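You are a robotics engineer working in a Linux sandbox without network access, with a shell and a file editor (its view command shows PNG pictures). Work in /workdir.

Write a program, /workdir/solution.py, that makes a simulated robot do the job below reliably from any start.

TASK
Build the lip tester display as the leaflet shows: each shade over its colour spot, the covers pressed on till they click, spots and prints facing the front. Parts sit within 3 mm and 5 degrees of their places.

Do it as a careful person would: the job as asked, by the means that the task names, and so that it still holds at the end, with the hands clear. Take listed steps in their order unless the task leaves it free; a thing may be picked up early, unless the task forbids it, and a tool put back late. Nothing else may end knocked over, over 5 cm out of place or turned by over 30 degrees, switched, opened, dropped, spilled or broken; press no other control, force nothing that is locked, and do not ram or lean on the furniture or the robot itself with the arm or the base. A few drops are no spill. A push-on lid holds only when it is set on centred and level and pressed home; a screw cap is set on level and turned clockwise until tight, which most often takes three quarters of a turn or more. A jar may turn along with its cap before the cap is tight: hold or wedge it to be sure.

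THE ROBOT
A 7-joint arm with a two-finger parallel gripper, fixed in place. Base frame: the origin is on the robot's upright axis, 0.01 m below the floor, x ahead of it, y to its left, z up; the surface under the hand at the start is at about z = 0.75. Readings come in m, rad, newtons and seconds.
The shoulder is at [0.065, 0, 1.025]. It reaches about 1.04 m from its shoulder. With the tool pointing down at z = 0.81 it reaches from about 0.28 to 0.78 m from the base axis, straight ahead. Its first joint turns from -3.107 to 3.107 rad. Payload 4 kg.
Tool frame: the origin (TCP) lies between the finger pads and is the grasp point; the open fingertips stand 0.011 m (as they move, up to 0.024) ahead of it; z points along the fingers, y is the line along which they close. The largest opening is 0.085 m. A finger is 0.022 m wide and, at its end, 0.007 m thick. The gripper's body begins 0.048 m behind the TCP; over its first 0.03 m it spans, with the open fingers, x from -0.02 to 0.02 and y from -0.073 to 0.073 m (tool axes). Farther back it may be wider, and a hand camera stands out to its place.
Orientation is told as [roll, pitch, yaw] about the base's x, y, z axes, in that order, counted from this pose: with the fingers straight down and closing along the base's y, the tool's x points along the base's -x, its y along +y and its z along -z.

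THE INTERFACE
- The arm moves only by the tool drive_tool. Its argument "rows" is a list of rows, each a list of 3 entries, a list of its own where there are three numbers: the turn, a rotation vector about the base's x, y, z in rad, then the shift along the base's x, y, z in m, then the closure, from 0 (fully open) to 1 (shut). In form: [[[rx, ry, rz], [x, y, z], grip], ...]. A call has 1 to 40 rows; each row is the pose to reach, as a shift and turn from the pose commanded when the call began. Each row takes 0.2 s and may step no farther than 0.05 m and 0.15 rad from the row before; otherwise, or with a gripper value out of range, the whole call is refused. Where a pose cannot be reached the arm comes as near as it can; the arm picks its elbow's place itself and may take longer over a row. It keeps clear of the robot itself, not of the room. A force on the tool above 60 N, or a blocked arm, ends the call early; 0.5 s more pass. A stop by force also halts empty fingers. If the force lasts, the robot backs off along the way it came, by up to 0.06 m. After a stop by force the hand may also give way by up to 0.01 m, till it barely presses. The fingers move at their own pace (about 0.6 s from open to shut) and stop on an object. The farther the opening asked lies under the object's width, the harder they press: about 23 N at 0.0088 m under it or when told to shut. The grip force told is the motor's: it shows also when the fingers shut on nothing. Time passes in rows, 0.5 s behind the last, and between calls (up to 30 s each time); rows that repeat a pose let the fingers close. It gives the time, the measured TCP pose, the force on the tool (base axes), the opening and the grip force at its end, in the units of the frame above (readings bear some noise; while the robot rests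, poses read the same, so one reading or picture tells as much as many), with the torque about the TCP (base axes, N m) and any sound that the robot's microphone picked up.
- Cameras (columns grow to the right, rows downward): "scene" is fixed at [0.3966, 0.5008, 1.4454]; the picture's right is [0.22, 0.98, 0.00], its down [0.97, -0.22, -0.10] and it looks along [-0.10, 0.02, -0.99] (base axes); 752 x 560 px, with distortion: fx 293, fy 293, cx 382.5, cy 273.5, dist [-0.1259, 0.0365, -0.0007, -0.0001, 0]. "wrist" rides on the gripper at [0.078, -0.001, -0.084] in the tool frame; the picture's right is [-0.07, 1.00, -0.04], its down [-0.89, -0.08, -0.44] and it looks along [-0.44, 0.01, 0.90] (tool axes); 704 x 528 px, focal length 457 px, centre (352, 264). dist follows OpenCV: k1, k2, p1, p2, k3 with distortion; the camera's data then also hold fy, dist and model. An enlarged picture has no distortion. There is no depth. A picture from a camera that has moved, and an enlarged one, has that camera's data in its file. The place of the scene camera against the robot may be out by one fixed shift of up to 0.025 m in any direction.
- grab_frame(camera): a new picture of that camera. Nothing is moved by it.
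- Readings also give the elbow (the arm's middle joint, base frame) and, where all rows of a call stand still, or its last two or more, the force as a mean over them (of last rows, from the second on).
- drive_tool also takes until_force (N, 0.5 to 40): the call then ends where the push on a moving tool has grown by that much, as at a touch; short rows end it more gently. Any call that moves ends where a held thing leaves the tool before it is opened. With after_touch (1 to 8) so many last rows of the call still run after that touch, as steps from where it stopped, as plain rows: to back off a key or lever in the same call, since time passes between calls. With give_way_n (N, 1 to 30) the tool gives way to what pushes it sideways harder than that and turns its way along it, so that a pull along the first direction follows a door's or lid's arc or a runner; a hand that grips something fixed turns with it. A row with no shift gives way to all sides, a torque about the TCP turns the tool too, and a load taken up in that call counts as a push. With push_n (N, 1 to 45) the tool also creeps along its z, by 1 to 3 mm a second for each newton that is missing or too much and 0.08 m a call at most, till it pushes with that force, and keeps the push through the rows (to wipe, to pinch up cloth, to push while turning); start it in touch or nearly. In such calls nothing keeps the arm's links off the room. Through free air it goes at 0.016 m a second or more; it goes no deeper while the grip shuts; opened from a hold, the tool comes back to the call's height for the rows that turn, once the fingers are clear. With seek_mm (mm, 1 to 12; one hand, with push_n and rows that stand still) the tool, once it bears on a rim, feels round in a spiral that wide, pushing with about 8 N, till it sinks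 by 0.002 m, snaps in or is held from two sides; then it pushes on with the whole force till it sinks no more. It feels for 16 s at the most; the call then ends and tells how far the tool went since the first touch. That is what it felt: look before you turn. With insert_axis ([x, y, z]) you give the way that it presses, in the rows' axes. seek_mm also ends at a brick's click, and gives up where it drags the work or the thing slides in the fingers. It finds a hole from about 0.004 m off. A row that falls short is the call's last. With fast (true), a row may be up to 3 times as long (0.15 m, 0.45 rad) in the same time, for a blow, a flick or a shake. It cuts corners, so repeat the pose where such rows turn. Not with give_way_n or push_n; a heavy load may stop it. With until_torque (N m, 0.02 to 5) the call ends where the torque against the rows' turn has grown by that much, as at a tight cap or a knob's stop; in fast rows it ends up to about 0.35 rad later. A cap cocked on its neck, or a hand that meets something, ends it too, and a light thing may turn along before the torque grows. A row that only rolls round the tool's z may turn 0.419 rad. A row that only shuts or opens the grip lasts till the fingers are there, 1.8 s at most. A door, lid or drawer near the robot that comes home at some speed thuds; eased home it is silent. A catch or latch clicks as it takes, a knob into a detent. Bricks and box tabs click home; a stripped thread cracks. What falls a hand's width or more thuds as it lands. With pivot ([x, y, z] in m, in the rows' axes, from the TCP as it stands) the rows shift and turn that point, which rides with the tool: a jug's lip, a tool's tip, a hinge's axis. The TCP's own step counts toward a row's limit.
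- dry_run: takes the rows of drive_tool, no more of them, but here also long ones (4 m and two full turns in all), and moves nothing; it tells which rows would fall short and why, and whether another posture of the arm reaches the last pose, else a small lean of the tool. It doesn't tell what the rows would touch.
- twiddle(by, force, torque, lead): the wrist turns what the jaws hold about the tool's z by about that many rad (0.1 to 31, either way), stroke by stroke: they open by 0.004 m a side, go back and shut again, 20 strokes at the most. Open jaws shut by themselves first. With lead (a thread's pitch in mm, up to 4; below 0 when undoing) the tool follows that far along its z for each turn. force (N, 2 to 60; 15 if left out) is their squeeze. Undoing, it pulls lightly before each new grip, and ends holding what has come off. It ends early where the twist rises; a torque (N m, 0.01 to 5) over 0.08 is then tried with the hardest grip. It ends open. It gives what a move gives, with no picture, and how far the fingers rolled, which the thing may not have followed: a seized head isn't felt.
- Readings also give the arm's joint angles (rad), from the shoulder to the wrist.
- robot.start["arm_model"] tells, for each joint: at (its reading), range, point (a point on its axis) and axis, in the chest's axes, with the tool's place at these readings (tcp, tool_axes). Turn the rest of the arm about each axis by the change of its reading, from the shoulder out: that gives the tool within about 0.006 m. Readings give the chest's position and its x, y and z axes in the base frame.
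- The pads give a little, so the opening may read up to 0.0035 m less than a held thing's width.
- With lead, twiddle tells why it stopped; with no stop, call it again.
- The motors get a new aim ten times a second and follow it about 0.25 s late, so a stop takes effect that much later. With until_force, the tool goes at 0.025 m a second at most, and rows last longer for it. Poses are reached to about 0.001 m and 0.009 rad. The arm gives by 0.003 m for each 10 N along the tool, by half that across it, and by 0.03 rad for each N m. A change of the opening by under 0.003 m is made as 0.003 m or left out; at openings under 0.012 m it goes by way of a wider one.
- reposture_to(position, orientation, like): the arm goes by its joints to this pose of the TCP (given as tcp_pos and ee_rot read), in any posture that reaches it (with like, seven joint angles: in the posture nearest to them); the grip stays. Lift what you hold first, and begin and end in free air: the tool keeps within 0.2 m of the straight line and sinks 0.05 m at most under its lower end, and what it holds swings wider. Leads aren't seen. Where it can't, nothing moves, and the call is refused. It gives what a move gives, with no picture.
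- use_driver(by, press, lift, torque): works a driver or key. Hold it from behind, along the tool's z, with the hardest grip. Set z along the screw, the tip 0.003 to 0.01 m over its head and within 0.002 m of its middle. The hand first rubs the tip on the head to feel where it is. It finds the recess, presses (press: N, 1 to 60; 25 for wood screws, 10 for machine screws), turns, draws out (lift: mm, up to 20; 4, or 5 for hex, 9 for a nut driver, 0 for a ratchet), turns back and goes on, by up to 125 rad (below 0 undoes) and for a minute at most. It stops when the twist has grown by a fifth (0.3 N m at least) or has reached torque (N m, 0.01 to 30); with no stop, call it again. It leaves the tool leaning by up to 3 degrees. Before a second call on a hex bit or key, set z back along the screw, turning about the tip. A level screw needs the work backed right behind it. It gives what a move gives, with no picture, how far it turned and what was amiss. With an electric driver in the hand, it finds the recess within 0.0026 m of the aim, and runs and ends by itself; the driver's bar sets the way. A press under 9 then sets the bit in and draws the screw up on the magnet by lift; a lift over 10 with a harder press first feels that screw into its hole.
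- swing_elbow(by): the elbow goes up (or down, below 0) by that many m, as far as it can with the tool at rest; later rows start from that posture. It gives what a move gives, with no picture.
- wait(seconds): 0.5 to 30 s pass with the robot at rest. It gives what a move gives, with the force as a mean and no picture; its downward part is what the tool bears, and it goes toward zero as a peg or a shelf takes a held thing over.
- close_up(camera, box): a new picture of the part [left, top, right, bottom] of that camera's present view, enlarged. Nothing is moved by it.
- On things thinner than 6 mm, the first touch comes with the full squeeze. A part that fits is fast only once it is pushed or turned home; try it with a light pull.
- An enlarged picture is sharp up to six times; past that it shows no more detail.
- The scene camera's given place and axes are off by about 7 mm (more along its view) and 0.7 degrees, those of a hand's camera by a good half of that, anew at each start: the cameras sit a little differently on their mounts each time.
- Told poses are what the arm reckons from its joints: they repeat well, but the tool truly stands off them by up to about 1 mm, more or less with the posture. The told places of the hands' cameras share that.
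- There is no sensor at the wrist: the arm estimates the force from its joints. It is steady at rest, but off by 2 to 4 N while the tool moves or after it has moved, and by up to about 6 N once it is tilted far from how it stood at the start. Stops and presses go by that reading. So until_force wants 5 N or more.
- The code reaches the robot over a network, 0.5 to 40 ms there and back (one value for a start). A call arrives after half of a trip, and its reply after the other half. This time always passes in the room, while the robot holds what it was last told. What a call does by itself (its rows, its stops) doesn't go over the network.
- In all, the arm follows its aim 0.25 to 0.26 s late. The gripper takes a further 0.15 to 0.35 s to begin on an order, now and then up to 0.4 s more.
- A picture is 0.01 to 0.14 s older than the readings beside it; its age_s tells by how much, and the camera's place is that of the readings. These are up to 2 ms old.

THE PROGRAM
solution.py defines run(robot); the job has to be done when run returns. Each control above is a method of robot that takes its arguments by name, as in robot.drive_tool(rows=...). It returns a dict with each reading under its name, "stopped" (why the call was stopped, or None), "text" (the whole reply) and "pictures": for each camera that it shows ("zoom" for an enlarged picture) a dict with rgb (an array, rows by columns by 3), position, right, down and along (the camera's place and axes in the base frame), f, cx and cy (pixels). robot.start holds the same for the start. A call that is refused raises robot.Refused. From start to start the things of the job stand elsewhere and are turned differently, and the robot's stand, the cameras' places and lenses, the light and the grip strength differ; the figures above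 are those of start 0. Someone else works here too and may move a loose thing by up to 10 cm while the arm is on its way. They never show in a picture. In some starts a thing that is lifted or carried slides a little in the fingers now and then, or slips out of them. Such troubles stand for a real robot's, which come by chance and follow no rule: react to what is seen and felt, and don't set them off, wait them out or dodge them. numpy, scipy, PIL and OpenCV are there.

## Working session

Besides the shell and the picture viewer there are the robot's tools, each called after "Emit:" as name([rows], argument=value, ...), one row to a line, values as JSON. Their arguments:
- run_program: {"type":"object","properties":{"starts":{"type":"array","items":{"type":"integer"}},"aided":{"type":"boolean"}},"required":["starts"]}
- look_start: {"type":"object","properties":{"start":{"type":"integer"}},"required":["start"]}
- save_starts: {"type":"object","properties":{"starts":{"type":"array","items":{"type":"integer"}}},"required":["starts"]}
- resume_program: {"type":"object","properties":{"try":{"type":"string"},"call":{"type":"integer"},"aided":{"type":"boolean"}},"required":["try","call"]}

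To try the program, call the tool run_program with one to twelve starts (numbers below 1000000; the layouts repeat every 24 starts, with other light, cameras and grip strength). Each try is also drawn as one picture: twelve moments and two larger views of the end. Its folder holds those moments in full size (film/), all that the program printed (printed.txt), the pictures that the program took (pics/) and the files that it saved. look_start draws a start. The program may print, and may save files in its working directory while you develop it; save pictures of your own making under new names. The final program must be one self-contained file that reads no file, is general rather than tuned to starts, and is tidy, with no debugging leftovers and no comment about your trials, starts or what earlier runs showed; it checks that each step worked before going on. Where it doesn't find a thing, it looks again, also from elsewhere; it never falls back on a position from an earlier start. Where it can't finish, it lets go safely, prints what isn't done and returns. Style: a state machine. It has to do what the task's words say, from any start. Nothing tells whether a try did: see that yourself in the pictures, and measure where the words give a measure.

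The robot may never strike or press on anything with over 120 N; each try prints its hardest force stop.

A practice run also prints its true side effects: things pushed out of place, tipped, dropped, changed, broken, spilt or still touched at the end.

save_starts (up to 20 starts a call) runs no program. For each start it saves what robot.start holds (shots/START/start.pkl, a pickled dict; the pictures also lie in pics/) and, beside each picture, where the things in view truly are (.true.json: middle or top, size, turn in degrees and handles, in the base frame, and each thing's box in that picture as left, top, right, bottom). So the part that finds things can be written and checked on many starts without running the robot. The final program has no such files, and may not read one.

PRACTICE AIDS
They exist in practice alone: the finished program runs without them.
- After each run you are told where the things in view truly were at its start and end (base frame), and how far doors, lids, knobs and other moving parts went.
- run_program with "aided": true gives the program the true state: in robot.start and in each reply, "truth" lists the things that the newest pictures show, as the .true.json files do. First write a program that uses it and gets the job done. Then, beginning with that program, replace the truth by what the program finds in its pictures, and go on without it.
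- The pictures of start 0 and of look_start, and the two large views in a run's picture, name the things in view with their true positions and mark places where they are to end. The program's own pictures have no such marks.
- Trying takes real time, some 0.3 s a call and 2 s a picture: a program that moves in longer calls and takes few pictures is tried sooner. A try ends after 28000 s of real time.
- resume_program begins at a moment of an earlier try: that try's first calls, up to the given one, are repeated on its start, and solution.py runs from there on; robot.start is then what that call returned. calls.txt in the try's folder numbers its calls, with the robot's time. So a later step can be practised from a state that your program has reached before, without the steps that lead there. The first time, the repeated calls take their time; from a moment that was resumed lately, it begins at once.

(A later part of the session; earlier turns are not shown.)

```bash
cd /workdir && cat src/80_job.py
```

```text
# ---------------------------------------------------------------- the job

TRIES = 12
LEEWAY = 0.041
SAG = 0.009


class Seat:
    """A place of the display: what belongs there, on which other seat's part, where, and how deep it goes in."""

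    def __init__(self, kind, below, foot, depth=0, spot=None):
        self.kind, self.below, self.foot, self.depth, self.spot = kind, below, foot, depth, spot
        self.part = None

    @property
    def filled(self):
        """The part that is there, or one as it will be."""
        return self.part or Part(self.kind, self.place.frame, self.below.filled.scale)

    @property
    def place(self):
        holder = self.below.filled
        return Place(holder, holder.seat(*self.foot), self.depth * MM * holder.scale)

    def holds(self, part):
        """Whether a part is at this seat."""
        distance, angle = apart(part.frame, self.place.frame)
        return distance < 0.004 and (between(part.axis, Z) if part.kind.tubes else angle) < 0.07

    def barred_by(self, part):
        return any(solid.distance(self.filled.skin()).min() < 0 for solid in part.solids())


def leaflet(base):
    """The seats, step by step."""
    ground = Seat(BASE, None, None)
    ground.part = base
    left, right, cup, strip, header = (Seat(kind, ground, foot) for kind, foot in BASE_SLOTS)
    low, high = Seat(LIPSTICK_BAR, ground, (0, -15, 44), 12), Seat(GLOSS_BAR, ground, (0, 31.5, 84), 12)
    lipsticks, glosses = ([Seat(kind, bar, (x, 0, 5), spot=spot) for spot, x in enumerate(POCKETS)]
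                          for kind, bar in ((LIPSTICK, low), (GLOSS, high)))
    covers = [Seat(COVER, lipstick, (0, 0, 28), 22) for lipstick in lipsticks]
    return [[left, right], [low], [high], lipsticks, glosses, covers, [cup], [strip], [header]]


class Job:
    """The state machine. Each state is a method that returns the next one."""

    def __init__(self, robot):
        self.arm = Arm(robot)
        self.scout = Scout(self.arm)
        self.scene = self.seat = self.part = self.place = self.origin = self.transfer = self.stroke = self.hover = None
        self.steps, self.tries, self.homes = [], Counter(), {}
        self.parking, self.misses, self.shortfall = False, 0, 0.0

    @property
    def seats(self):
        return list(itertools.chain(*self.steps))

    def run(self):
        state = self.survey
        while state:
            try:
                state = state()
            except (Trouble, self.arm.robot.Refused) as trouble:
                state = self.after(trouble, state)
        missing = Counter(seat.kind.name for seat in self.seats if not seat.part)
        if self.steps and not missing:
            print('The display is built.')
        else:
            print('Not done:', ', '.join(f'{count} x {name}' for name, count in missing.items()) or 'the whole display')

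    def after(self, trouble, state):
        """The state that follows a trouble."""
        print(f'{state.__name__}: {trouble}')
        self.tries[self.seat] += 1
        if state == self.finish:
            return None
        if self.tries[self.seat] > (TRIES if self.steps else 2):
            return self.finish
        return self.recover if self.steps else self.survey

    # ---- finding out what to do

    def survey(self):
        """Finds everything on the table."""
        scout = self.scout
        self.arm.unwind()
        scout.scene = None
        scout.views = scout.survey(0.1 * self.tries[None])
        scout.find_base()
        scout.find_large()
        scene = self.scene = scout.scene
        tray = scene.all(TRAY)[0]
        scout.views += scout.look_over(tray.centre, 0.15, (0.0, 0.5, 0.5))
        for kind in (GLOSS, CUP, LIPSTICK, COVER):
            area = (tray.centre - 0.25, tray.centre + 0.25) if kind in (GLOSS, COVER) else WORK_AREA
            scout.find(kind, scout.views, *area)
        scout.map_clutter(scout.views)
        self.steps = leaflet(scene.base)
        return self.choose

    def choose(self):
        """Picks the next seat of the leaflet, and a part and a grip for it."""
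        scene, self.part = self.scene, None
        for seat in self.seats:
            seat.part = seat.part if seat.part in scene.parts else None
        step = next((step for step in self.steps if not all(seat.part for seat in step)), [])
        seats = sorted((seat for seat in step if not seat.part),
                       key=lambda seat: -np.linalg.norm(seat.place.frame[:3, 3] - SHOULDER))
        self.seat = seats[0] if seats else None
        self.tries[self.seat] += 1
        if self.tries[self.seat] > TRIES:
            return self.finish
        if not seats:
            return self.tidy
        loose = [part for part in scene.all(self.seat.kind) if part not in [seat.part for seat in step]]
        if len(loose) < len(seats):
            return self.search
        self.stroke = self.better_reach(len(seats) == len(step))
        if self.stroke:
            return self.slide
        pairs = self.matches(seats, loose)
        for seat, part in pairs:
            if seat.holds(part):
                self.seat, self.part, part.holder = seat, part, seat.below.part
                return self.press if part.kind is COVER else self.check
        pairs = [(seat, part) for seat, part in pairs if not any(seat.barred_by(p) for p in loose if p is not part)]
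        if self.plan_direct(seats, pairs) or self.plan_regrip(pairs):
            self.part = self.transfer.part
            return self.approach
        low = [part for part in loose if not part.upright or part.kind in BARS]
        self.stroke = next(filter(None, (plan_drag(part, scene.obstacles([part])) for part in low)), None)
        if self.stroke:
            return self.drag
        print(f'choose: no grip brings a {self.seat.kind.name} to its place')
        return self.search

    def matches(self, seats, loose):
        """The pairs of a seat and a part that may go there: a shade goes over its spot."""
        if self.seat.spot is None:
            return list(itertools.product(seats, loose))
        bar = self.seat.below.part
        if bar.colour is None:
            bar.colour = next((spots for frame, spots in self.scout.read_faces(bar, spot_colours)
                               if spots and frame[:3, 1] @ bar.frame[:3, 1] > 0), None)
        for part in loose:
            if part.colour is None and self.scout.inspect(part):
                self.scout.study(part)
        if any(part.colour is None for part in [bar, *loose]):
            raise Trouble('the shades cannot be told')
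        spots = tint([bar.colour[seat.spot] for seat in seats])
        unlike = ((spots[:, None] - tint([part.colour for part in loose])) ** 2).sum(2)
        return [(seats[i], loose[j]) for i, j in zip(*linear_sum_assignment(unlike))]

    def transfer_of(self, part, start, goal):
        plan = plan_transfer(part.at(start), goal, self.scene.obstacles([part]), self.scene.floor)
        return plan and plan._replace(part=part)

    def plan_direct(self, seats, pairs):
        for seat in seats:
            plans = [self.transfer_of(part, part.frame, seat.place.frame) for other, part in pairs if other is seat]
            if any(plans):
                self.seat, self.place, self.parking = seat, seat.place, False
                self.transfer = min(filter(None, plans), key=lambda plan: plan.cost)
                return True
        return False

    def plan_regrip(self, pairs):
        """Plans to put a part down where it can be taken with a grip that suits its seat."""
        for seat, part in pairs:
            found = []
            for place in self.scene.stops(part)[:10]:
                first = self.transfer_of(part, part.frame, place.frame)
                second = first and self.transfer_of(part, place.frame, seat.place.frame)
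                if second:
                    found.append((first.cost + second.cost, first, place))
            if found:
                _, self.transfer, self.place = min(found, key=lambda entry: entry[0])
                self.parking = True
                return True
        return False

    # ---- making room

    def strayed(self, holder, motion=np.eye(4)):
        """Whether a holder, after this motion, is too far from where it belongs."""
        distance, angle = apart(motion @ holder.frame, self.homes.get(holder, holder.frame))
        return distance > LEEWAY or angle > 0.4

    def better_reach(self, fresh):
        """A slide that brings the cards in the rack, or the last seats of the display, well within reach."""
        scene, kind = self.scene, self.seat.kind
        last = [seat for seat in self.seats if seat.kind in (CUP, STRIP, HEADER)]
        if kind is STRIP and scene.all(STRIP)[0].holder in scene.all(RACK):
            holder, handles, steps, penalty = scene.all(RACK)[0], scene.all(STRIP), 28, 2.5
            demands = [pick_demand(part, seat.place.frame, scene.obstacles(scene.group(holder)))
                       for seat in last for part in scene.group(holder) if part.kind is seat.kind]
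        elif kind is LIPSTICK and fresh:
            holder, handles, steps, penalty = scene.base, [scene.base, *scene.all(LIPSTICK_BAR)], 4, np.inf
            built = [scene.base] + [seat.filled for seat in self.seats if seat not in last]
            demands = [seat_demand(seat.filled, [solid for part in built for solid in part.solids()]) for seat in last]
            if reach_drawback(demands)(np.eye(4)) < 10:
                return None
        else:
            return None

        def drawback(motion):
            return reach_drawback(demands)(motion) + (penalty if self.strayed(holder, motion) else 0)

        plans = (plan_slide(holder, handle, np.sign(handle.frame[:2, 1] @ (handle.centre - SHOULDER)[:2]), drawback, steps, scene)
                 for handle in handles)
        return next(filter(None, plans), None)

    def slide(self):
        """Slides a holder a short way with the sides of the open fingers, and looks where it got to."""
        arm, holder, frames = self.arm, self.stroke.holder, self.stroke.frames[:9]
        arm.opening = SLIDE_GAP
        self.scout.travel(shifted(frames[0], Z * HOVER))
        if self.scout.glance(holder, 0.4, 0.003) is not None:
            self.homes.setdefault(holder, holder.frame)
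            self.hover, give = arm.frame, unit((frames[-1] - frames[0])[:3, 3]) * 0.006
            arm.line_to(frames[0], 0.005, until_force=8)
            if apart(arm.frame, frames[0])[0] < 0.005:
                arm.line_to(shifted(frames[-1], give), 0.004, until_force=25)
                arm.shift(-give, 0.004)
                reached = min(frames, key=lambda frame: apart(frame, arm.frame))
                self.scene.move(holder, reached @ inverse(frames[0]) @ holder.frame)
            self.rise()
        self.scout.follow(holder, self.scout.look_over(holder.centre, 0.14, (0.3, 0.5)))
        return self.choose

    def drag(self):
        """Draws a part away from its neighbours with the fingertips on its top."""
        arm, (self.part, top, shift, travel) = self.arm, self.stroke
        arm.opening = 0
        self.scout.travel(shifted(top, Z * 0.035))
        if self.scout.glance(self.part, 0.4) is not None:
            self.hover = arm.frame
            arm.line_to(shifted(top, -Z * 0.006), 0.002, until_force=6)
            if apart(arm.frame, top)[0] < 0.004:
                pressed = shifted(arm.frame, -Z * 0.0025)
                arm.drive([shifted(pressed, shift * max(share, 0)) for share in np.linspace(-0.2, 1, 17)])
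                self.scene.move(self.part, shifted(self.part.frame, travel))
            self.rise()
        return self.review

    def tidy(self):
        """Pushes the rack back if it was pulled far, and looks the finished display over."""
        scene, rack = self.scene, self.scene.all(RACK)[0]
        if self.strayed(rack):
            def drawback(motion):
                return np.linalg.norm(np.divide(apart(motion @ rack.frame, self.homes[rack]), (0.01, 0.1)))

            side = np.sign(rack.frame[:3, 1] @ (rack.frame - self.homes[rack])[:3, 3])
            self.stroke = plan_slide(rack, rack, side, drawback, 28, scene)
            if self.stroke:
                return self.slide
            print('tidy: the rack cannot be pushed back')
        self.arm.opening = OPEN
        self.scout.review(self.scout.look_over(scene.base.centre, 0.16, (0.2, 0.5)))
        return self.finish if all(seat.part in scene.parts for seat in self.seats) else self.choose

    # ---- bringing a part to its place

    def approach(self):
        """Hovers over the part and makes sure of its place."""
        _, part, grip, pick, _ = self.transfer
        self.arm.opening = opening_at(pick, grip.width, self.scene.obstacles([part]))
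        self.scout.travel(shifted(pick, Z * HOVER))
        seen = self.scout.glance(part, 0.5)
        if seen is None:
            raise Trouble(f'the {part.kind.name} is not where it was')
        self.transfer = self.transfer._replace(pick=seen @ inverse(part.frame) @ pick)
        part.frame = seen
        return self.pick

    def pick(self):
        _, part, grip, pick, _ = self.transfer
        arm, opening, self.hover = self.arm, self.arm.opening, shifted(pick, Z * HOVER)
        arm.line_to(self.hover, 0.005)
        arm.line_to(pick, 0.005, until_force=8)
        if apart(arm.frame, pick)[0] > 0.003:
            raise Trouble(f'the fingers met something on their way to the {part.kind.name}')
        if self.tries[self.seat] < 4 and self.scout.glance(part, 0.4) is None:
            raise Trouble(f'the {part.kind.name} is not between the fingers')
        arm.open_to(0)
        if not -0.004 < arm.gap - grip.width < 0.0025 or arm.gap < 0.001:
            arm.open_to(opening)
            raise Trouble(f'the fingers did not close on the {part.kind.name}')
        self.origin, self.misses = Place(part.holder, part.frame), 0
        self.scene.lift(part)
        self.scout.held, part.frame = part, arm.frame @ inverse(grip.frame)
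        self.rise()
        return self.carry

    def carry(self):
        """Takes the part over its place."""
        part, grip = self.transfer.part, self.transfer.grip
        cost, release = plan_release(part, grip, self.place.frame, self.scene.obstacles([part]), least=-0.0005)
        if not np.isfinite(cost):
            self.misses += 1
            raise Trouble(f'the {part.kind.name} cannot be set down as it is held')
        self.transfer = self.transfer._replace(release=inverse(self.place.frame) @ release)
        self.scout.travel(shifted(release @ grip.frame, Z * HOVER))
        return self.align

    def align(self):
        """Looks at the place once more, and at a tube that was turned up, which a slide would have put askew."""
        part, holder, target = self.part, self.place.holder, self.place.frame @ self.transfer.release
        turned_up = part.kind.tubes and self.origin.frame[2, 2] < 0.9
        wary = not self.misses and self.tries[self.seat] < 4
        seen = holder and self.scout.glance(holder, 0.55, 0.003)
        if seen is not None:
            target = seen @ inverse(holder.frame) @ target
        elif holder and wary:
            self.misses += 1
            raise Trouble(f'the {holder.kind.name} is not seen where it was')
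        if turned_up and wary and firmness(part, self.scout.snap()) < 0.4:
            self.misses += 1
            raise Trouble(f'the {part.kind.name} has slid in the fingers')
        self.transfer = self.transfer._replace(release=target)
        return self.insert

    def insert(self):
        """Lowers the part till it bears. If that is early, it is on the rim or has sagged: it feels for the opening."""
        part, target, arm, move = self.transfer.part, self.transfer.release, self.arm, self.scout.moving
        home = target @ inverse(part.frame) @ arm.frame
        leaning, self.hover = between(target[:3, 2], self.place.frame[:3, 2]) > 0.05, shifted(home, Z * HOVER)
        depth = 0.005 if leaning else self.place.depth
        arm.sounds.clear()
        move(arm.line_to, shifted(self.hover, -Z * 0.005), 0.005)
        if move(arm.line_to, shifted(home, Z * (depth + 0.004)), 0.005, until_force=8):
            move(arm.line_to, shifted(home, -Z * (0 if leaning else 0.009)), 0.002, until_force=10 if depth else 6)
        if depth and 0.003 < (arm.frame - home)[2, 3] < depth + SAG:
            move(arm.seek)
        self.shortfall = (arm.frame - home)[2, 3]
        if self.shortfall > (max(depth - 0.004, SAG) if depth else 2 * SAG):
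            raise Trouble(f'the {part.kind.name} does not go into its place')
        return self.release

    def release(self):
        """Lets go. The tall header first comes to rest between the barely open fingers."""
        part, arm, width = self.part, self.arm, self.transfer.grip.width
        self.scout.held, part.frame, part.holder = None, self.place.frame, self.place.holder
        if part.kind is HEADER:
            arm.open_to(width + 0.0037)
            arm.rest(6)
            arm.shift(Z * 0.035, 0.002)
        else:
            arm.open_to(min(width + 0.009, opening_at(arm.frame, width, self.scene.obstacles([part]))))
        self.rise()
        return self.review if self.parking else {COVER: self.press, HEADER: self.straighten}.get(part.kind, self.check)

    def straighten(self):
        """If the header has come to lean in its slot, it is pinched upright and let go once more."""
        arm, home = self.arm, self.transfer.release @ self.transfer.grip.frame
        arm.rest(3)
        seen = self.scout.glance(self.part, 0.6)
        self.tries[self.part] += 1
        if seen is None or between(seen[:3, 2], Z) < 0.016 or self.tries[self.part] > 8:
            return self.check
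        arm.opening, self.hover = 0.032, arm.frame
        arm.line_to(shifted(home, Z * HOVER), 0.005)
        arm.line_to(shifted(home, Z * 0.003), 0.005, until_force=8)
        arm.open_to(0)
        return self.release

    def press(self):
        """Presses a cover home with the shut fingertips, unless it has clicked already."""
        cover, arm = self.part, self.arm
        if 'snap' in arm.sounds:
            return self.check
        top = plan_press(cover, self.scene.obstacles([cover, cover.holder]))
        if top is None:
            raise Trouble('the fingertips cannot get onto the cover')
        arm.opening = 0
        self.scout.travel(shifted(top, Z * 0.035))
        if self.scout.glance(cover, 0.45) is None and not self.scout.inspect(cover):
            raise Trouble('the cover is not on its lipstick')
        self.scout.travel(shifted(top, Z * 0.02))
        self.hover, rest = shifted(top, Z * 0.04), arm.force[2]
        arm.line_to(shifted(top, -Z * 0.006), 0.003, until_force=8)
        pushed = 0.0
        while 'snap' not in arm.sounds and arm.force[2] - rest < 45 and pushed < 0.04 and (arm.frame - top)[2, 3] > -0.004:
            arm.shift(-Z * 0.004, 0.0021)
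            pushed += 0.004
        home = 'snap' in arm.sounds or abs((arm.frame - top)[2, 3] + 0.001) < 0.0015 and self.tries[self.seat] > 2
        arm.shift(Z * pushed, 0.008)
        self.rise()
        if not home:
            raise Trouble('the cover did not click')
        return self.check

    def check(self):
        """Looks whether the part sits in its place, from more sides if there is any doubt."""
        part, scout = self.part, self.scout
        plain = self.shortfall < 0.003 and scout.refit(part, [scout.snap()]).match > 0.7
        if not plain and not (scout.inspect(part) and self.seat.holds(part)):
            raise Trouble(f'the {part.kind.name} does not sit in its place')
        self.seat.part = part
        self.arm.sounds.clear()
        return self.choose

    def rise(self):
        """Goes straight back up from among the things."""
        hover, self.hover = self.hover, None
        if hover is not None:
            self.scout.moving(self.arm.shift, Z * (hover - self.arm.frame)[2, 3], 0.009)

    # ---- after a trouble

    def recover(self):
        """Gets the hand clear. What it holds is tried again, and then put down for a new grip."""
        scout = self.scout
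        self.rise()
        if not scout.held:
            return self.review
        self.misses += 1
        if self.misses > 1:
            places = [self.origin] + self.scene.stops(scout.held)
            self.place, self.parking = places[(self.misses // 2 - 1) % len(places)], True
        return self.carry

    def review(self):
        """Looks again round the part that was last handled, and at the display if the part would not go in."""
        scout, scene, part = self.scout, self.scene, self.part
        self.arm.opening = OPEN
        if part:
            views = scout.look_over(part.centre, 0.17, (0.0, 0.5, 0.5))
            scout.review(views)
            if part in scene.parts and not (scout.inspect(part) and (part.holder or part.match > 0.7)):
                scene.miss(part)
            for kind in STOCK:
                scout.find(kind, views, part.centre - 0.3, part.centre + 0.3)
        if self.misses:
            scout.review(scout.look_over(scene.base.centre, 0.17, (0.0, 0.5)))
            self.misses = 0
        return self.choose

    def search(self):
        """Looks over the whole table for what is missing."""
        self.arm.opening, tries = OPEN, self.tries[self.seat]
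        self.tries[self.seat] += 2
        views = self.scout.survey(0.05 * (1 + tries % 4))
        self.scout.review(views)
        for seat in self.seats:
            if seat.kind is self.seat.kind and not any(seat.barred_by(part) for part in self.scene.all(seat.kind)):
                self.scout.confirm(seat.filled, 0.65)
        for kind in STOCK:
            self.scout.find(kind, views, *WORK_AREA, sure=max(0.72 - 0.02 * tries, 0.6))
        self.scout.map_clutter(views)
        return self.choose

    def finish(self):
        """Sets down what is still held where it was taken, and lifts the hand clear."""
        self.rise()
        if self.scout.held:
            pick, width = self.transfer.pick, self.transfer.grip.width
            with suppress(Trouble):
                self.scout.travel(shifted(pick, Z * HOVER))
            self.hover = self.arm.frame
            self.arm.shift(Z * (self.scene.floor - self.arm.frame[2, 3]), 0.004, until_force=6)
            self.arm.open_to(width + 0.009)
            self.scout.held = None
            self.rise()
        self.scout.travel(frames_of(np.array([[0.7, 0.45, 0.4, 0, 0, 0]]))[0])


def run(robot):
    Job(robot).run()
```

```bash
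cd /workdir && cat src/50_plan.py src/60_arm.py
```

```text
# ---------------------------------------------------------------- reach and room

SHOULDER = np.array([0.06, 0.0, 1.025])
UPPER_ARM, FOREARM, HAND_LENGTH = 0.421, 0.314, 0.31
DOWN = np.diag([-1.0, 1.0, -1.0])
LOOSE_HEIGHT = 0.1


def turns(rotvecs):
    return Rotation.from_rotvec(rotvecs).as_matrix()


def stances_of(frames):
    """Tool poses as the wrist's bearing, radius and height from the shoulder, the tool's lean (2) and its twist."""
    wrist = frames[:, :3, 3] - HAND_LENGTH * frames[:, :3, 2] - SHOULDER
    bearing = heading(wrist.T)
    local = turns(-np.outer(bearing, Z)) @ frames[:, :3, :3]
    lean = unit(np.cross(-Z, local[:, :, 2])) * np.arccos(np.clip(-local[:, 2:, 2], -1, 1))
    twist = heading((turns(-lean) @ local)[:, :, 0].T)
    return np.c_[bearing, np.hypot(wrist[:, 0], wrist[:, 1]), wrist[:, 2], lean[:, :2], twist]


def frames_of(stances):
    frames, bearing = np.tile(np.eye(4), (len(stances), 1, 1)), turns(stances[:, :1] * Z)
    frames[:, :3, :3] = bearing @ turns(stances[:, 3:] * [1, 1, 0]) @ turns((stances[:, 5:] + np.pi) * Z) @ DOWN
    frames[:, :3, 3] = (SHOULDER + bearing[:, :, 0] * stances[:, 1:2] + stances[:, 2:3] * Z
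                        + HAND_LENGTH * frames[:, :3, 2])
    return frames


def forearms(frames):
    """The wrists' places and the forearms' directions, with the elbow up."""
    wrist = frames[:, :3, 3] - HAND_LENGTH * frames[:, :3, 2]
    span, out = np.linalg.norm(wrist - SHOULDER, axis=1, keepdims=True), unit(wrist - SHOULDER)
    cosine = np.clip((FOREARM ** 2 + span ** 2 - UPPER_ARM ** 2) / (2 * FOREARM * span), -1, 1)
    return wrist, cosine * out - np.sqrt(1 - cosine ** 2) * unit(Z - out[:, 2:] * out)


def strain(frames):
    """How near to its limits the arm comes at each pose: 0 is at ease, infinity is out of reach."""
    bearing, radius, height, _, _, twist = stances_of(frames).T
    forearm = forearms(frames)[1]
    in_tool = np.einsum('nij,ni->nj', frames[:, :3, :3], forearm)
    sideways = np.c_[-np.sin(bearing), np.cos(bearing), 0 * bearing]
    roll = np.arctan2((frames[:, :3, 2] * sideways).sum(1), (frames[:, :3, 2] * np.cross(sideways, forearm)).sum(1))
    bend = np.arccos(np.clip(in_tool[:, 2], -1, 1))
    last_joint = twist + wrap(heading(in_tool.T) - twist)
    limits = [(np.hypot(radius, height), 0.69, 0.729), (radius, 0.28, 0.2), (height, -0.02, -0.12),
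              (np.abs(bearing), 1.45, 1.85), (bend, 1.7, 1.95), (bend, 0.4, 0.12), (np.abs(roll), 0.7, 1.9),
              (np.abs(last_joint), 2.1, 2.8)]
    excess = np.array([np.maximum((value - easy) / (limit - easy), 0) for value, easy, limit in limits])
    return np.where(excess.max(0) > 1, np.inf, (excess ** 2).sum(0) + 0.05 * np.abs(twist))


class Hand:
    """Points all over the hand at one opening, with the solids that it holds, in the tool frame."""

    def __init__(self, gap, held=()):
        fingers = finger_solids(gap)
        groups = [(fingers[:4], 0.005, 0.0), (fingers[4:], 0.007, 0.001), (HAND_BODY, 0.012, 0.004), (held, 0.008, 0.0)]
        pieces = [(solid, solid.surface(step), margin) for solids, step, margin in groups for solid in solids]
        self.centres = np.array([solid.centre for solid, _, _ in pieces])
        self.radii = np.array([solid.radius + margin for solid, _, margin in pieces])
        self.points = np.vstack([points for _, points, _ in pieces])
        self.piece = np.repeat(np.arange(len(pieces)), [len(points) for _, points, _ in pieces])
        self.margins = np.array([margin for _, _, margin in pieces])[self.piece]

    def lowest(self, frame):
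        return apply(frame, self.points)[:, 2].min()

    def room(self, frames, solids, enough):
        """How far hand and forearm keep from the solids at each pose, counted up to what is enough."""
        axes, origins = frames[:, :3, :3].transpose(0, 2, 1), frames[:, None, :3, 3]
        wrist, forearm = forearms(frames)
        arm = wrist[:, None] - forearm[:, None] * np.linspace(0, 0.25, 6)[:, None]
        balls = np.hstack([arm, self.centres @ axes + origins])
        points, room = self.points @ axes + origins, np.full(len(frames), enough)
        for solid in solids:
            distance = solid.distance(balls)
            room = np.minimum(room, distance[:, :6].min(1) - 0.065)
            near = (distance[:, 6:] - self.radii < room[:, None]) & (room[:, None] > -0.005)
            if near.any():
                which, point = np.nonzero(near[:, self.piece])
                np.minimum.at(room, which, solid.distance(points[which, point]) - self.margins[point])
        return room


empty_hand = lru_cache(64)(Hand)


def rows_along(stances, pace):
    """Poses a row apart through the stances, with a gentle start and end."""
    fine = np.vstack([np.linspace(a, b, 20) for a, b in zip(stances, stances[1:])])
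    frames = frames_of(fine)
    steps = [max(np.divide(apart(a, b), (0.044, 0.13))) / pace for a, b in zip(frames, frames[1:])]
    progress = np.r_[0, np.cumsum(steps)]
    count = int(progress[-1]) + 3
    speed = np.minimum(np.minimum(np.arange(count), np.arange(count)[::-1]) + 1, 3)
    marks = np.cumsum(speed) / speed.sum() * progress[-1]
    return frames_of(np.array([np.interp(marks, progress, column) for column in fine.T]).T)


def raised(stance, height):
    height = min(height, 0.55)
    return np.r_[stance[0], min(stance[1], np.sqrt(0.72 ** 2 - height ** 2)), height, stance[3:]]


def route(start, goal, hand, solids, floor):
    """Stances that lead from one pose to another in reach and clear of everything, or None."""
    frames = np.array([start, goal])
    ends, room = stances_of(frames), hand.room(frames, solids, 0.02)

    def free(way):
        path = rows_along(way, 0.5)
        away = np.linalg.norm(path[:, None, :3, 3] - frames[:, :3, 3], axis=2)
        needed = np.minimum((np.minimum(room - 0.002, 0.01) + 0.05 * away).min(1), 0.018)
        return (np.isfinite(strain(path)[away[:, 0] > 0.02]).all()
                and all((hand.room(path[i::3], solids, 0.02) >= needed[i::3]).all() for i in range(3)))

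    def climb(end):
        top = np.r_[min(end[0], 1.4), 0.46, 0.5, 0, 0, np.clip(end[5], -2.6, 2.6)]
        steps = np.random.default_rng(0).normal(size=(80, 6)) * [0.2, 0.08, 0.08, 0.15, 0.2, 0.2]
        exits = (raised(end + step, end[2] + step[2] + 0.08) for step in steps * np.linspace(0, 1.5, 80)[:, None])
        return next((way for way in ([end, exit_, top] for exit_ in exits) if free(way)), None)

    if np.linalg.norm((start - goal)[:2, 3]) < 0.03 and apart(start, goal)[1] < 0.3 and free(ends):
        return list(ends)
    least = ends[:, 2] + np.maximum([floor + LOOSE_HEIGHT - hand.lowest(frame) for frame in frames], 0)
    for height in np.arange(min(least.min(), 0.5), 0.56, 0.04):
        way = [ends[0], *[raised(end, max(own, height)) for end, own in zip(ends, least)], ends[1]]
        if free(way):
            return way
    up = climb(ends[0])
    down = up and climb(ends[1])
    return down and up + down[::-1]


# ---------------------------------------------------------------- grasps

HOVER = 0.055
SPINS = np.array([pose(axes=turn(Z * angle)) for angle in np.radians(np.arange(0, 360, 15))])
TILTS = np.radians([0] + [side * tilt for tilt in (5, 10, 16, 24, 32, 40, 48, 56, 64) for side in (-1, 1)])

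# Where a kind may be held: the closing axis, the width, places (x, y), heights of the fingertips' lowest corner
# (the best first) and a cost.
HOLDS = {
    PANEL: [(Y, 47, [(0, 21.5)], (52, 60), 0.0), (X, 8, [(0, 18)], (54, 64), 0.1)],
    HEADER: [(Y, 5, [(0, 0)], (170, 180), 0.0), (Y, 5, [(-25, 0), (25, 0)], (170, 180), 0.8)],
    STRIP: [(Y, 4, [(x, 0) for x in (0, -20, 20, -40, 40, -48, -54, -59)], (24, 27, 30), 0.0)],
    LIPSTICK: [(Y, 21, [(0, 0)], (16, 18.5, 21, 5, -5), 0.0)],
    GLOSS: [(Y, 18, [(0, 0)], (52, 62, 36, 20), 0.0)],
    COVER: [(Y, 21, [(0, 0)], (24, 31, 14, 3, -6), 0.0)],
    CUP: [(Y, 28, [(0, 0)], (28, 34, 40, 14), 0.0)],
    **{bar: [(Y, 38, [(x, 0) for x in (0, -20, 20, -40, 40, -60, 60)], (2.5,), 0.0)] for bar in BARS},
}

# A pose of the tool in a part's frame, the part's width there and how awkward it is.
Grip = namedtuple('Grip', 'frame width cost')


def tilted_tool(closing, tilt):
    ahead = turn(closing * tilt) @ -Z
    return np.c_[np.cross(closing, ahead), closing, ahead]


def grips_on(part):
    bites, tilts = (0.006,) if part.kind in BARS else (0.01,), TILTS
    if not part.upright:
        bites, tilts = (0.008, 0.004, 0.0), np.r_[TILTS, np.radians([-110, -90, -75, 75, 90, 110])]
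    for axis, width, places, lows, cost in HOLDS[part.kind]:
        width, sides = width * MM * part.scale, (1,) if part.kind.tubes else (1, -1)
        for place, (rank, low), tilt, side, bite in itertools.product(places, enumerate(lows), tilts, sides, bites):
            axes = tilted_tool(axis * side, tilt)
            pad = np.r_[place, low] * MM * part.scale + Z * (bite * np.cos(tilt) + 0.011 * abs(np.sin(tilt)))
            slant = abs(tilt) if part.upright else abs(abs(tilt) - np.pi / 2) / 2
            yield Grip(pose(pad - axes[:, 2] * (tip_reach(width) - bite), axes), width,
                       cost + 0.2 * rank + slant + slant ** 2 + (place[0] / 50) ** 2 + 40 * (bites[0] - bite))


def ease(frames):
    """The strain of going straight down to each pose."""
    return np.maximum(strain(frames), strain(pose(Z * HOVER) @ frames))


def crowding(frames, hand, solids, least=0.0008):
    """How tight it is for the hand at each pose; infinite where it would touch something."""
    room, around = hand.room(frames, solids, 0.003), hand.room(pose(Z * 0.008) @ frames, solids, 0.01)
    return np.where(room < least, np.inf, (1 - room / 0.003) ** 2 + (1 - around / 0.01) ** 2)


def pose_costs(frames, hand, solids, **options):
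    """How awkward it is to go straight down to each pose; infinite where it cannot be done."""
    costs = ease(frames)
    reached = np.isfinite(costs)
    if reached.any():
        costs[reached] += crowding(frames[reached], hand, solids, **options)
    return costs


def spun(kind, frame):
    """The poses of a part that come to the same: a round one may be turned about its axis."""
    return frame @ (SPINS if kind.tubes else SPINS[:1])


def releases(part, seat):
    """The poses in which a part may be let go at a seat. The strip may lean in its slot's mouth and slide home."""
    leaning = [seat @ pose(Z * 0.011 * part.scale, turn(X * lean)) for lean in (0.13, 0.16, 0.19) if part.kind is STRIP]
    return np.array([*spun(part.kind, seat), *leaning])


def opening_at(frame, width, solids):
    """The widest opening about a part at which the fingers keep clear."""
    gaps = [width + extra for extra in (0.016, 0.012, 0.009, 0.006)]
    rooms = [empty_hand(gap).room(shifted(frame, Z * 0.002)[None], solids, 0.004)[0] for gap in gaps]
    return next(gap for gap, room in zip(gaps, rooms) if room >= min(max(rooms) - 0.0003, (gap - width) / 3))


Transfer = namedtuple('Transfer', 'cost part grip pick release')


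def hand_with(part, grip):
    return Hand(grip.width, part.at(inverse(grip.frame)).solids())


def plan_release(part, grip, seat, solids, **options):
    """The cost and pose of the best way to let a part go at a seat."""
    frames = releases(part, seat)
    costs = pose_costs(frames @ grip.frame, empty_hand(grip.width + 0.006), solids, **options)
    costs += 20 * (1 - frames[:, :3, 2] @ seat[:3, 2])
    return costs.min(), frames[costs.argmin()]


def plan_transfer(part, seat, solids, floor):
    """The least awkward transfer of a part to a seat among the solids, or None."""
    grips, found = list(grips_on(part)), []
    bounds = np.array([grip.cost for grip in grips])
    for frames in (spun(part.kind, part.frame), releases(part, seat)):
        bounds += ease(np.vstack([frames @ grip.frame for grip in grips])).reshape(len(grips), -1).min(1)
    for index in np.argsort(bounds):
        if bounds[index] >= min([transfer.cost + 0.2 for transfer in found], default=np.inf):
            break
        grip = grips[index]
        picks, hand = spun(part.kind, part.frame) @ grip.frame, empty_hand(grip.width + 0.006)
        if hand.room(picks[:1], part.solids(), 0.003)[0] > 0.001:
            costs = pose_costs(picks, hand, solids)
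            cost, release = plan_release(part, grip, seat, solids) if np.isfinite(costs).any() else (np.inf, None)
            if np.isfinite(cost):
                found.append(Transfer(grip.cost + costs.min() + cost, part, grip, picks[costs.argmin()], release))
    for transfer in sorted(found, key=lambda transfer: transfer.cost)[:6]:
        ends = pose(Z * HOVER) @ [transfer.pick, transfer.release @ transfer.grip.frame]
        if route(*ends, hand_with(part, transfer.grip), solids, floor):
            return transfer
    return None


def touches(point):
    """Tool poses in which the shut fingertips rest on a point, and how awkward each is."""
    frames = []
    for tilt in np.linspace(-0.3, 0.3, 7):
        axes = tilted_tool(Y, tilt)
        corner = np.array([-0.009 * np.sign(round(axes[2, 0], 6)), 0, tip_reach(0)])
        frames.append(pose(point) @ SPINS @ pose(-axes @ corner, axes))
    frames = np.vstack(frames)
    return frames, 30 * (1 + frames[:, 2, 2])


def plan_press(part, solids):
    """The pose in which the shut fingertips rest on the top of a standing tube, or None."""
    frames, costs = touches(part.point(0, 0, part.kind.height / MM))
    costs += pose_costs(frames, empty_hand(0), solids)
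    return frames[costs.argmin()] if np.isfinite(costs).any() else None


# The tool's pose on top of a part, the shift of the fingertips and that of the part.
Drag = namedtuple('Drag', 'part frame shift travel')


def plan_drag(part, solids):
    """The drag with the fingertips that gets a part clearest of its neighbours, or None. A lying tube rolls."""
    skin, hand = part.skin(), empty_hand(0)

    def room(travel):
        distance = np.min([solid.distance(skin + travel) for solid in solids[:-1]], axis=0).clip(None, 0.05)
        return distance.min() + distance.mean() - 0.3 * max(np.linalg.norm((part.centre + travel)[:2]), 0.68)

    shifts = [0.026 * level(angle) for angle in np.radians(np.arange(0, 360, 15))]
    travels = [(shift + part.axis * (shift @ part.axis)) / 2 if part.kind.tubes else shift for shift in shifts]
    frames, costs = touches(np.r_[part.centre[:2], skin[:, 2].max()])
    costs += pose_costs(frames, hand, solids)
    for shift, travel in sorted(zip(shifts, travels), key=lambda pair: -room(pair[1])):
        total = costs + pose_costs(pose(shift) @ frames, hand, solids) - np.abs(frames[:, :3, 0] @ unit(shift))
        if room(travel) > room(0) + 0.002 and np.isfinite(total).any():
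            return Drag(part, frames[total.argmin()], shift, travel)
    return None


# ---------------------------------------------------------------- sliding a holder

SLIDE_GAP, SLIDE_STEP = 0.072, 0.01

# The tool's poses, a step apart, with the sides of its open fingers against a holder or a part in it.
Slide = namedtuple('Slide', 'holder frames')


def finger_rests(part, side):
    """Tool poses with both open fingers just clear of the front (-1) or the back (1) of a part."""
    _, depth, height = part.kind.solids[0].half * part.scale
    for flip, tilt in itertools.product((1, -1), np.radians(np.arange(-36, 37, 6))):
        axes = tilted_tool(X * flip, tilt)
        outward = axes[:, 0] * np.sign(axes[1, 0] * side)
        hooked = axes[1, 2] * side > 0
        bite = 0.012 if hooked else 0.008
        corner = np.array([0, side * (depth + 0.003 + hooked * bite * abs(np.tan(tilt))), 2 * height - bite])
        yield part.frame @ pose(corner + 0.011 * outward - tip_reach(SLIDE_GAP) * axes[:, 2], axes)


def plan_slide(holder, handle, side, drawback, steps, scene):
    """The best slide of a holder by one side of a handle, or None if none is worth it.

    The drawback is a function of the holder's motion. Paths are arcs along which two fingers push without slipping.
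    """
    others, hand, found = scene.obstacles(scene.group(holder)), empty_hand(SLIDE_GAP), []
    skin, ahead = holder.skin()[::3], -side * handle.frame[:3, 1]

    def room(motion):
        return min(solid.distance(apply(motion, skin)).min() for solid in others[:-1])

    needed = min(room(np.eye(4)) - 0.001, 0.015)
    for skew, curve in itertools.product((0, -0.2, 0.2, -0.4, 0.4), (0, -1.2, 1.2, -2.4, 2.4)):
        step = shifted(turned(np.eye(4), Z * curve * SLIDE_STEP, holder.centre), turn(Z * skew) @ ahead * SLIDE_STEP)
        path = [np.eye(4)]
        while len(path) <= steps and room(path[-1] @ step) > needed:
            path = path + [path[-1] @ step]
            found.append((drawback(path[-1]) + 0.5 + 0.04 * len(path) * (1 + abs(skew) + abs(curve) / 6), path))
    rests = np.array(list(finger_rests(handle, side)))
    first = pose_costs(rests, hand, scene.obstacles()) + 2 * (1 + rests[:, 2, 2])
    for cost, path in sorted(found, key=lambda entry: entry[0])[:40]:
        costs = first + pose_costs(path[-1] @ rests, hand, others)
        if cost < drawback(np.eye(4)) and np.isfinite(costs).any():
            return Slide(holder, np.array(path) @ rests[costs.argmin()])
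    return None


def reach_drawback(demands):
    """Each demand is tool poses that ride with a holder and their costs; one pose of each has to be in reach."""
    def drawback(motion):
        return sum(np.min(costs + ease(motion @ frames), initial=10) for frames, costs in demands)
    return drawback


def pick_demand(part, seat, solids):
    grips = list(grips_on(part))
    return (np.array([part.frame @ grip.frame for grip in grips]),
            np.array([grip.cost + plan_release(part, grip, seat, solids)[0] for grip in grips]))


def seat_demand(part, solids):
    grips = list(grips_on(part))
    frames = np.vstack([releases(part, part.frame)[::3] @ grip.frame for grip in grips])
    costs = np.repeat([grip.cost for grip in grips], len(frames) // len(grips))
    return frames, costs + crowding(frames, empty_hand(grips[0].width + 0.006), solids)
# ---------------------------------------------------------------- the arm

class Arm:
    """Moves the tool. Rows are reckoned from the measured pose, so a short move takes up what a long one missed."""

    def __init__(self, robot):
        self.robot, self.opening, self.sounds = robot, OPEN, []
        self.note(robot.start)

    def note(self, reply):
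        self.frame = pose(reply['tcp_pos'], Rotation.from_euler('xyz', reply['ee_rot']).as_matrix() @ DOWN)
        self.gap, self.force, self.joints = reply['finger_gap'], reply['contact_force'], reply['joint angles']
        self.dropped = 'left the tool' in (reply.get('stopped') or '')
        if reply.get('heard'):
            self.sounds.append(str(reply['heard']))
        return reply

    def drive(self, frames, **options):
        """Runs through the poses and tells whether it got to the last."""
        closure = float(np.clip(1 - self.opening / OPEN, 0, 1))
        for first in range(0, len(frames), 40):
            rows = [[rotvec_of(frame @ inverse(self.frame)).tolist(), (frame - self.frame)[:3, 3].tolist(), closure]
                    for frame in frames[first:first + 40]]
            reply = self.note(self.robot.drive_tool(rows=rows, **options))
            if reply['stopped'] or 'out of reach' in reply['text']:
                return False
        return True

    def follow(self, way, pace):
        frames = rows_along(way, pace)
        return self.drive([*frames, frames[-1]])

    def line_to(self, goal, step, **options):
        start = self.frame
        count = int(max(np.divide(apart(start, goal), (step, 0.04)))) + 1
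        shift, rotvec = (goal - start)[:3, 3], rotvec_of(goal @ inverse(start))
        return self.drive([shifted(turned(start, rotvec * share, start[:3, 3]), shift * share)
                           for share in np.arange(1, count + 1) / count], **options)

    def shift(self, by, step, **options):
        return self.line_to(shifted(self.frame, by), step, **options)

    def open_to(self, gap):
        self.opening = gap
        self.drive([self.frame])

    def rest(self, seconds):
        self.note(self.robot.wait(seconds=seconds))

    def seek(self):
        self.drive([self.frame] * 2, push_n=10, seek_mm=4, insert_axis=[0, 0, -1])

    def raise_elbow(self):
        if abs(self.joints[2]) > 0.9:
            with suppress(self.robot.Refused):
                self.note(self.robot.swing_elbow(by=0.3))

    def unwind(self):
        """Takes up the plain posture, elbow up, high over the table."""
        bearing = float(np.clip(stances_of(self.frame[None])[0, 0], 0, 1.2))
        home = frames_of(np.array([[bearing, 0.45, 0.385, 0, 0, 0]]))[0]
        angles = Rotation.from_matrix(home[:3, :3] @ DOWN).as_euler('xyz')
        self.note(self.robot.reposture_to(position=home[:3, 3].tolist(), orientation=angles.tolist(),
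                                          like=[bearing, 0.33, 0, 1.3, 0, 1.5, 0]))
```

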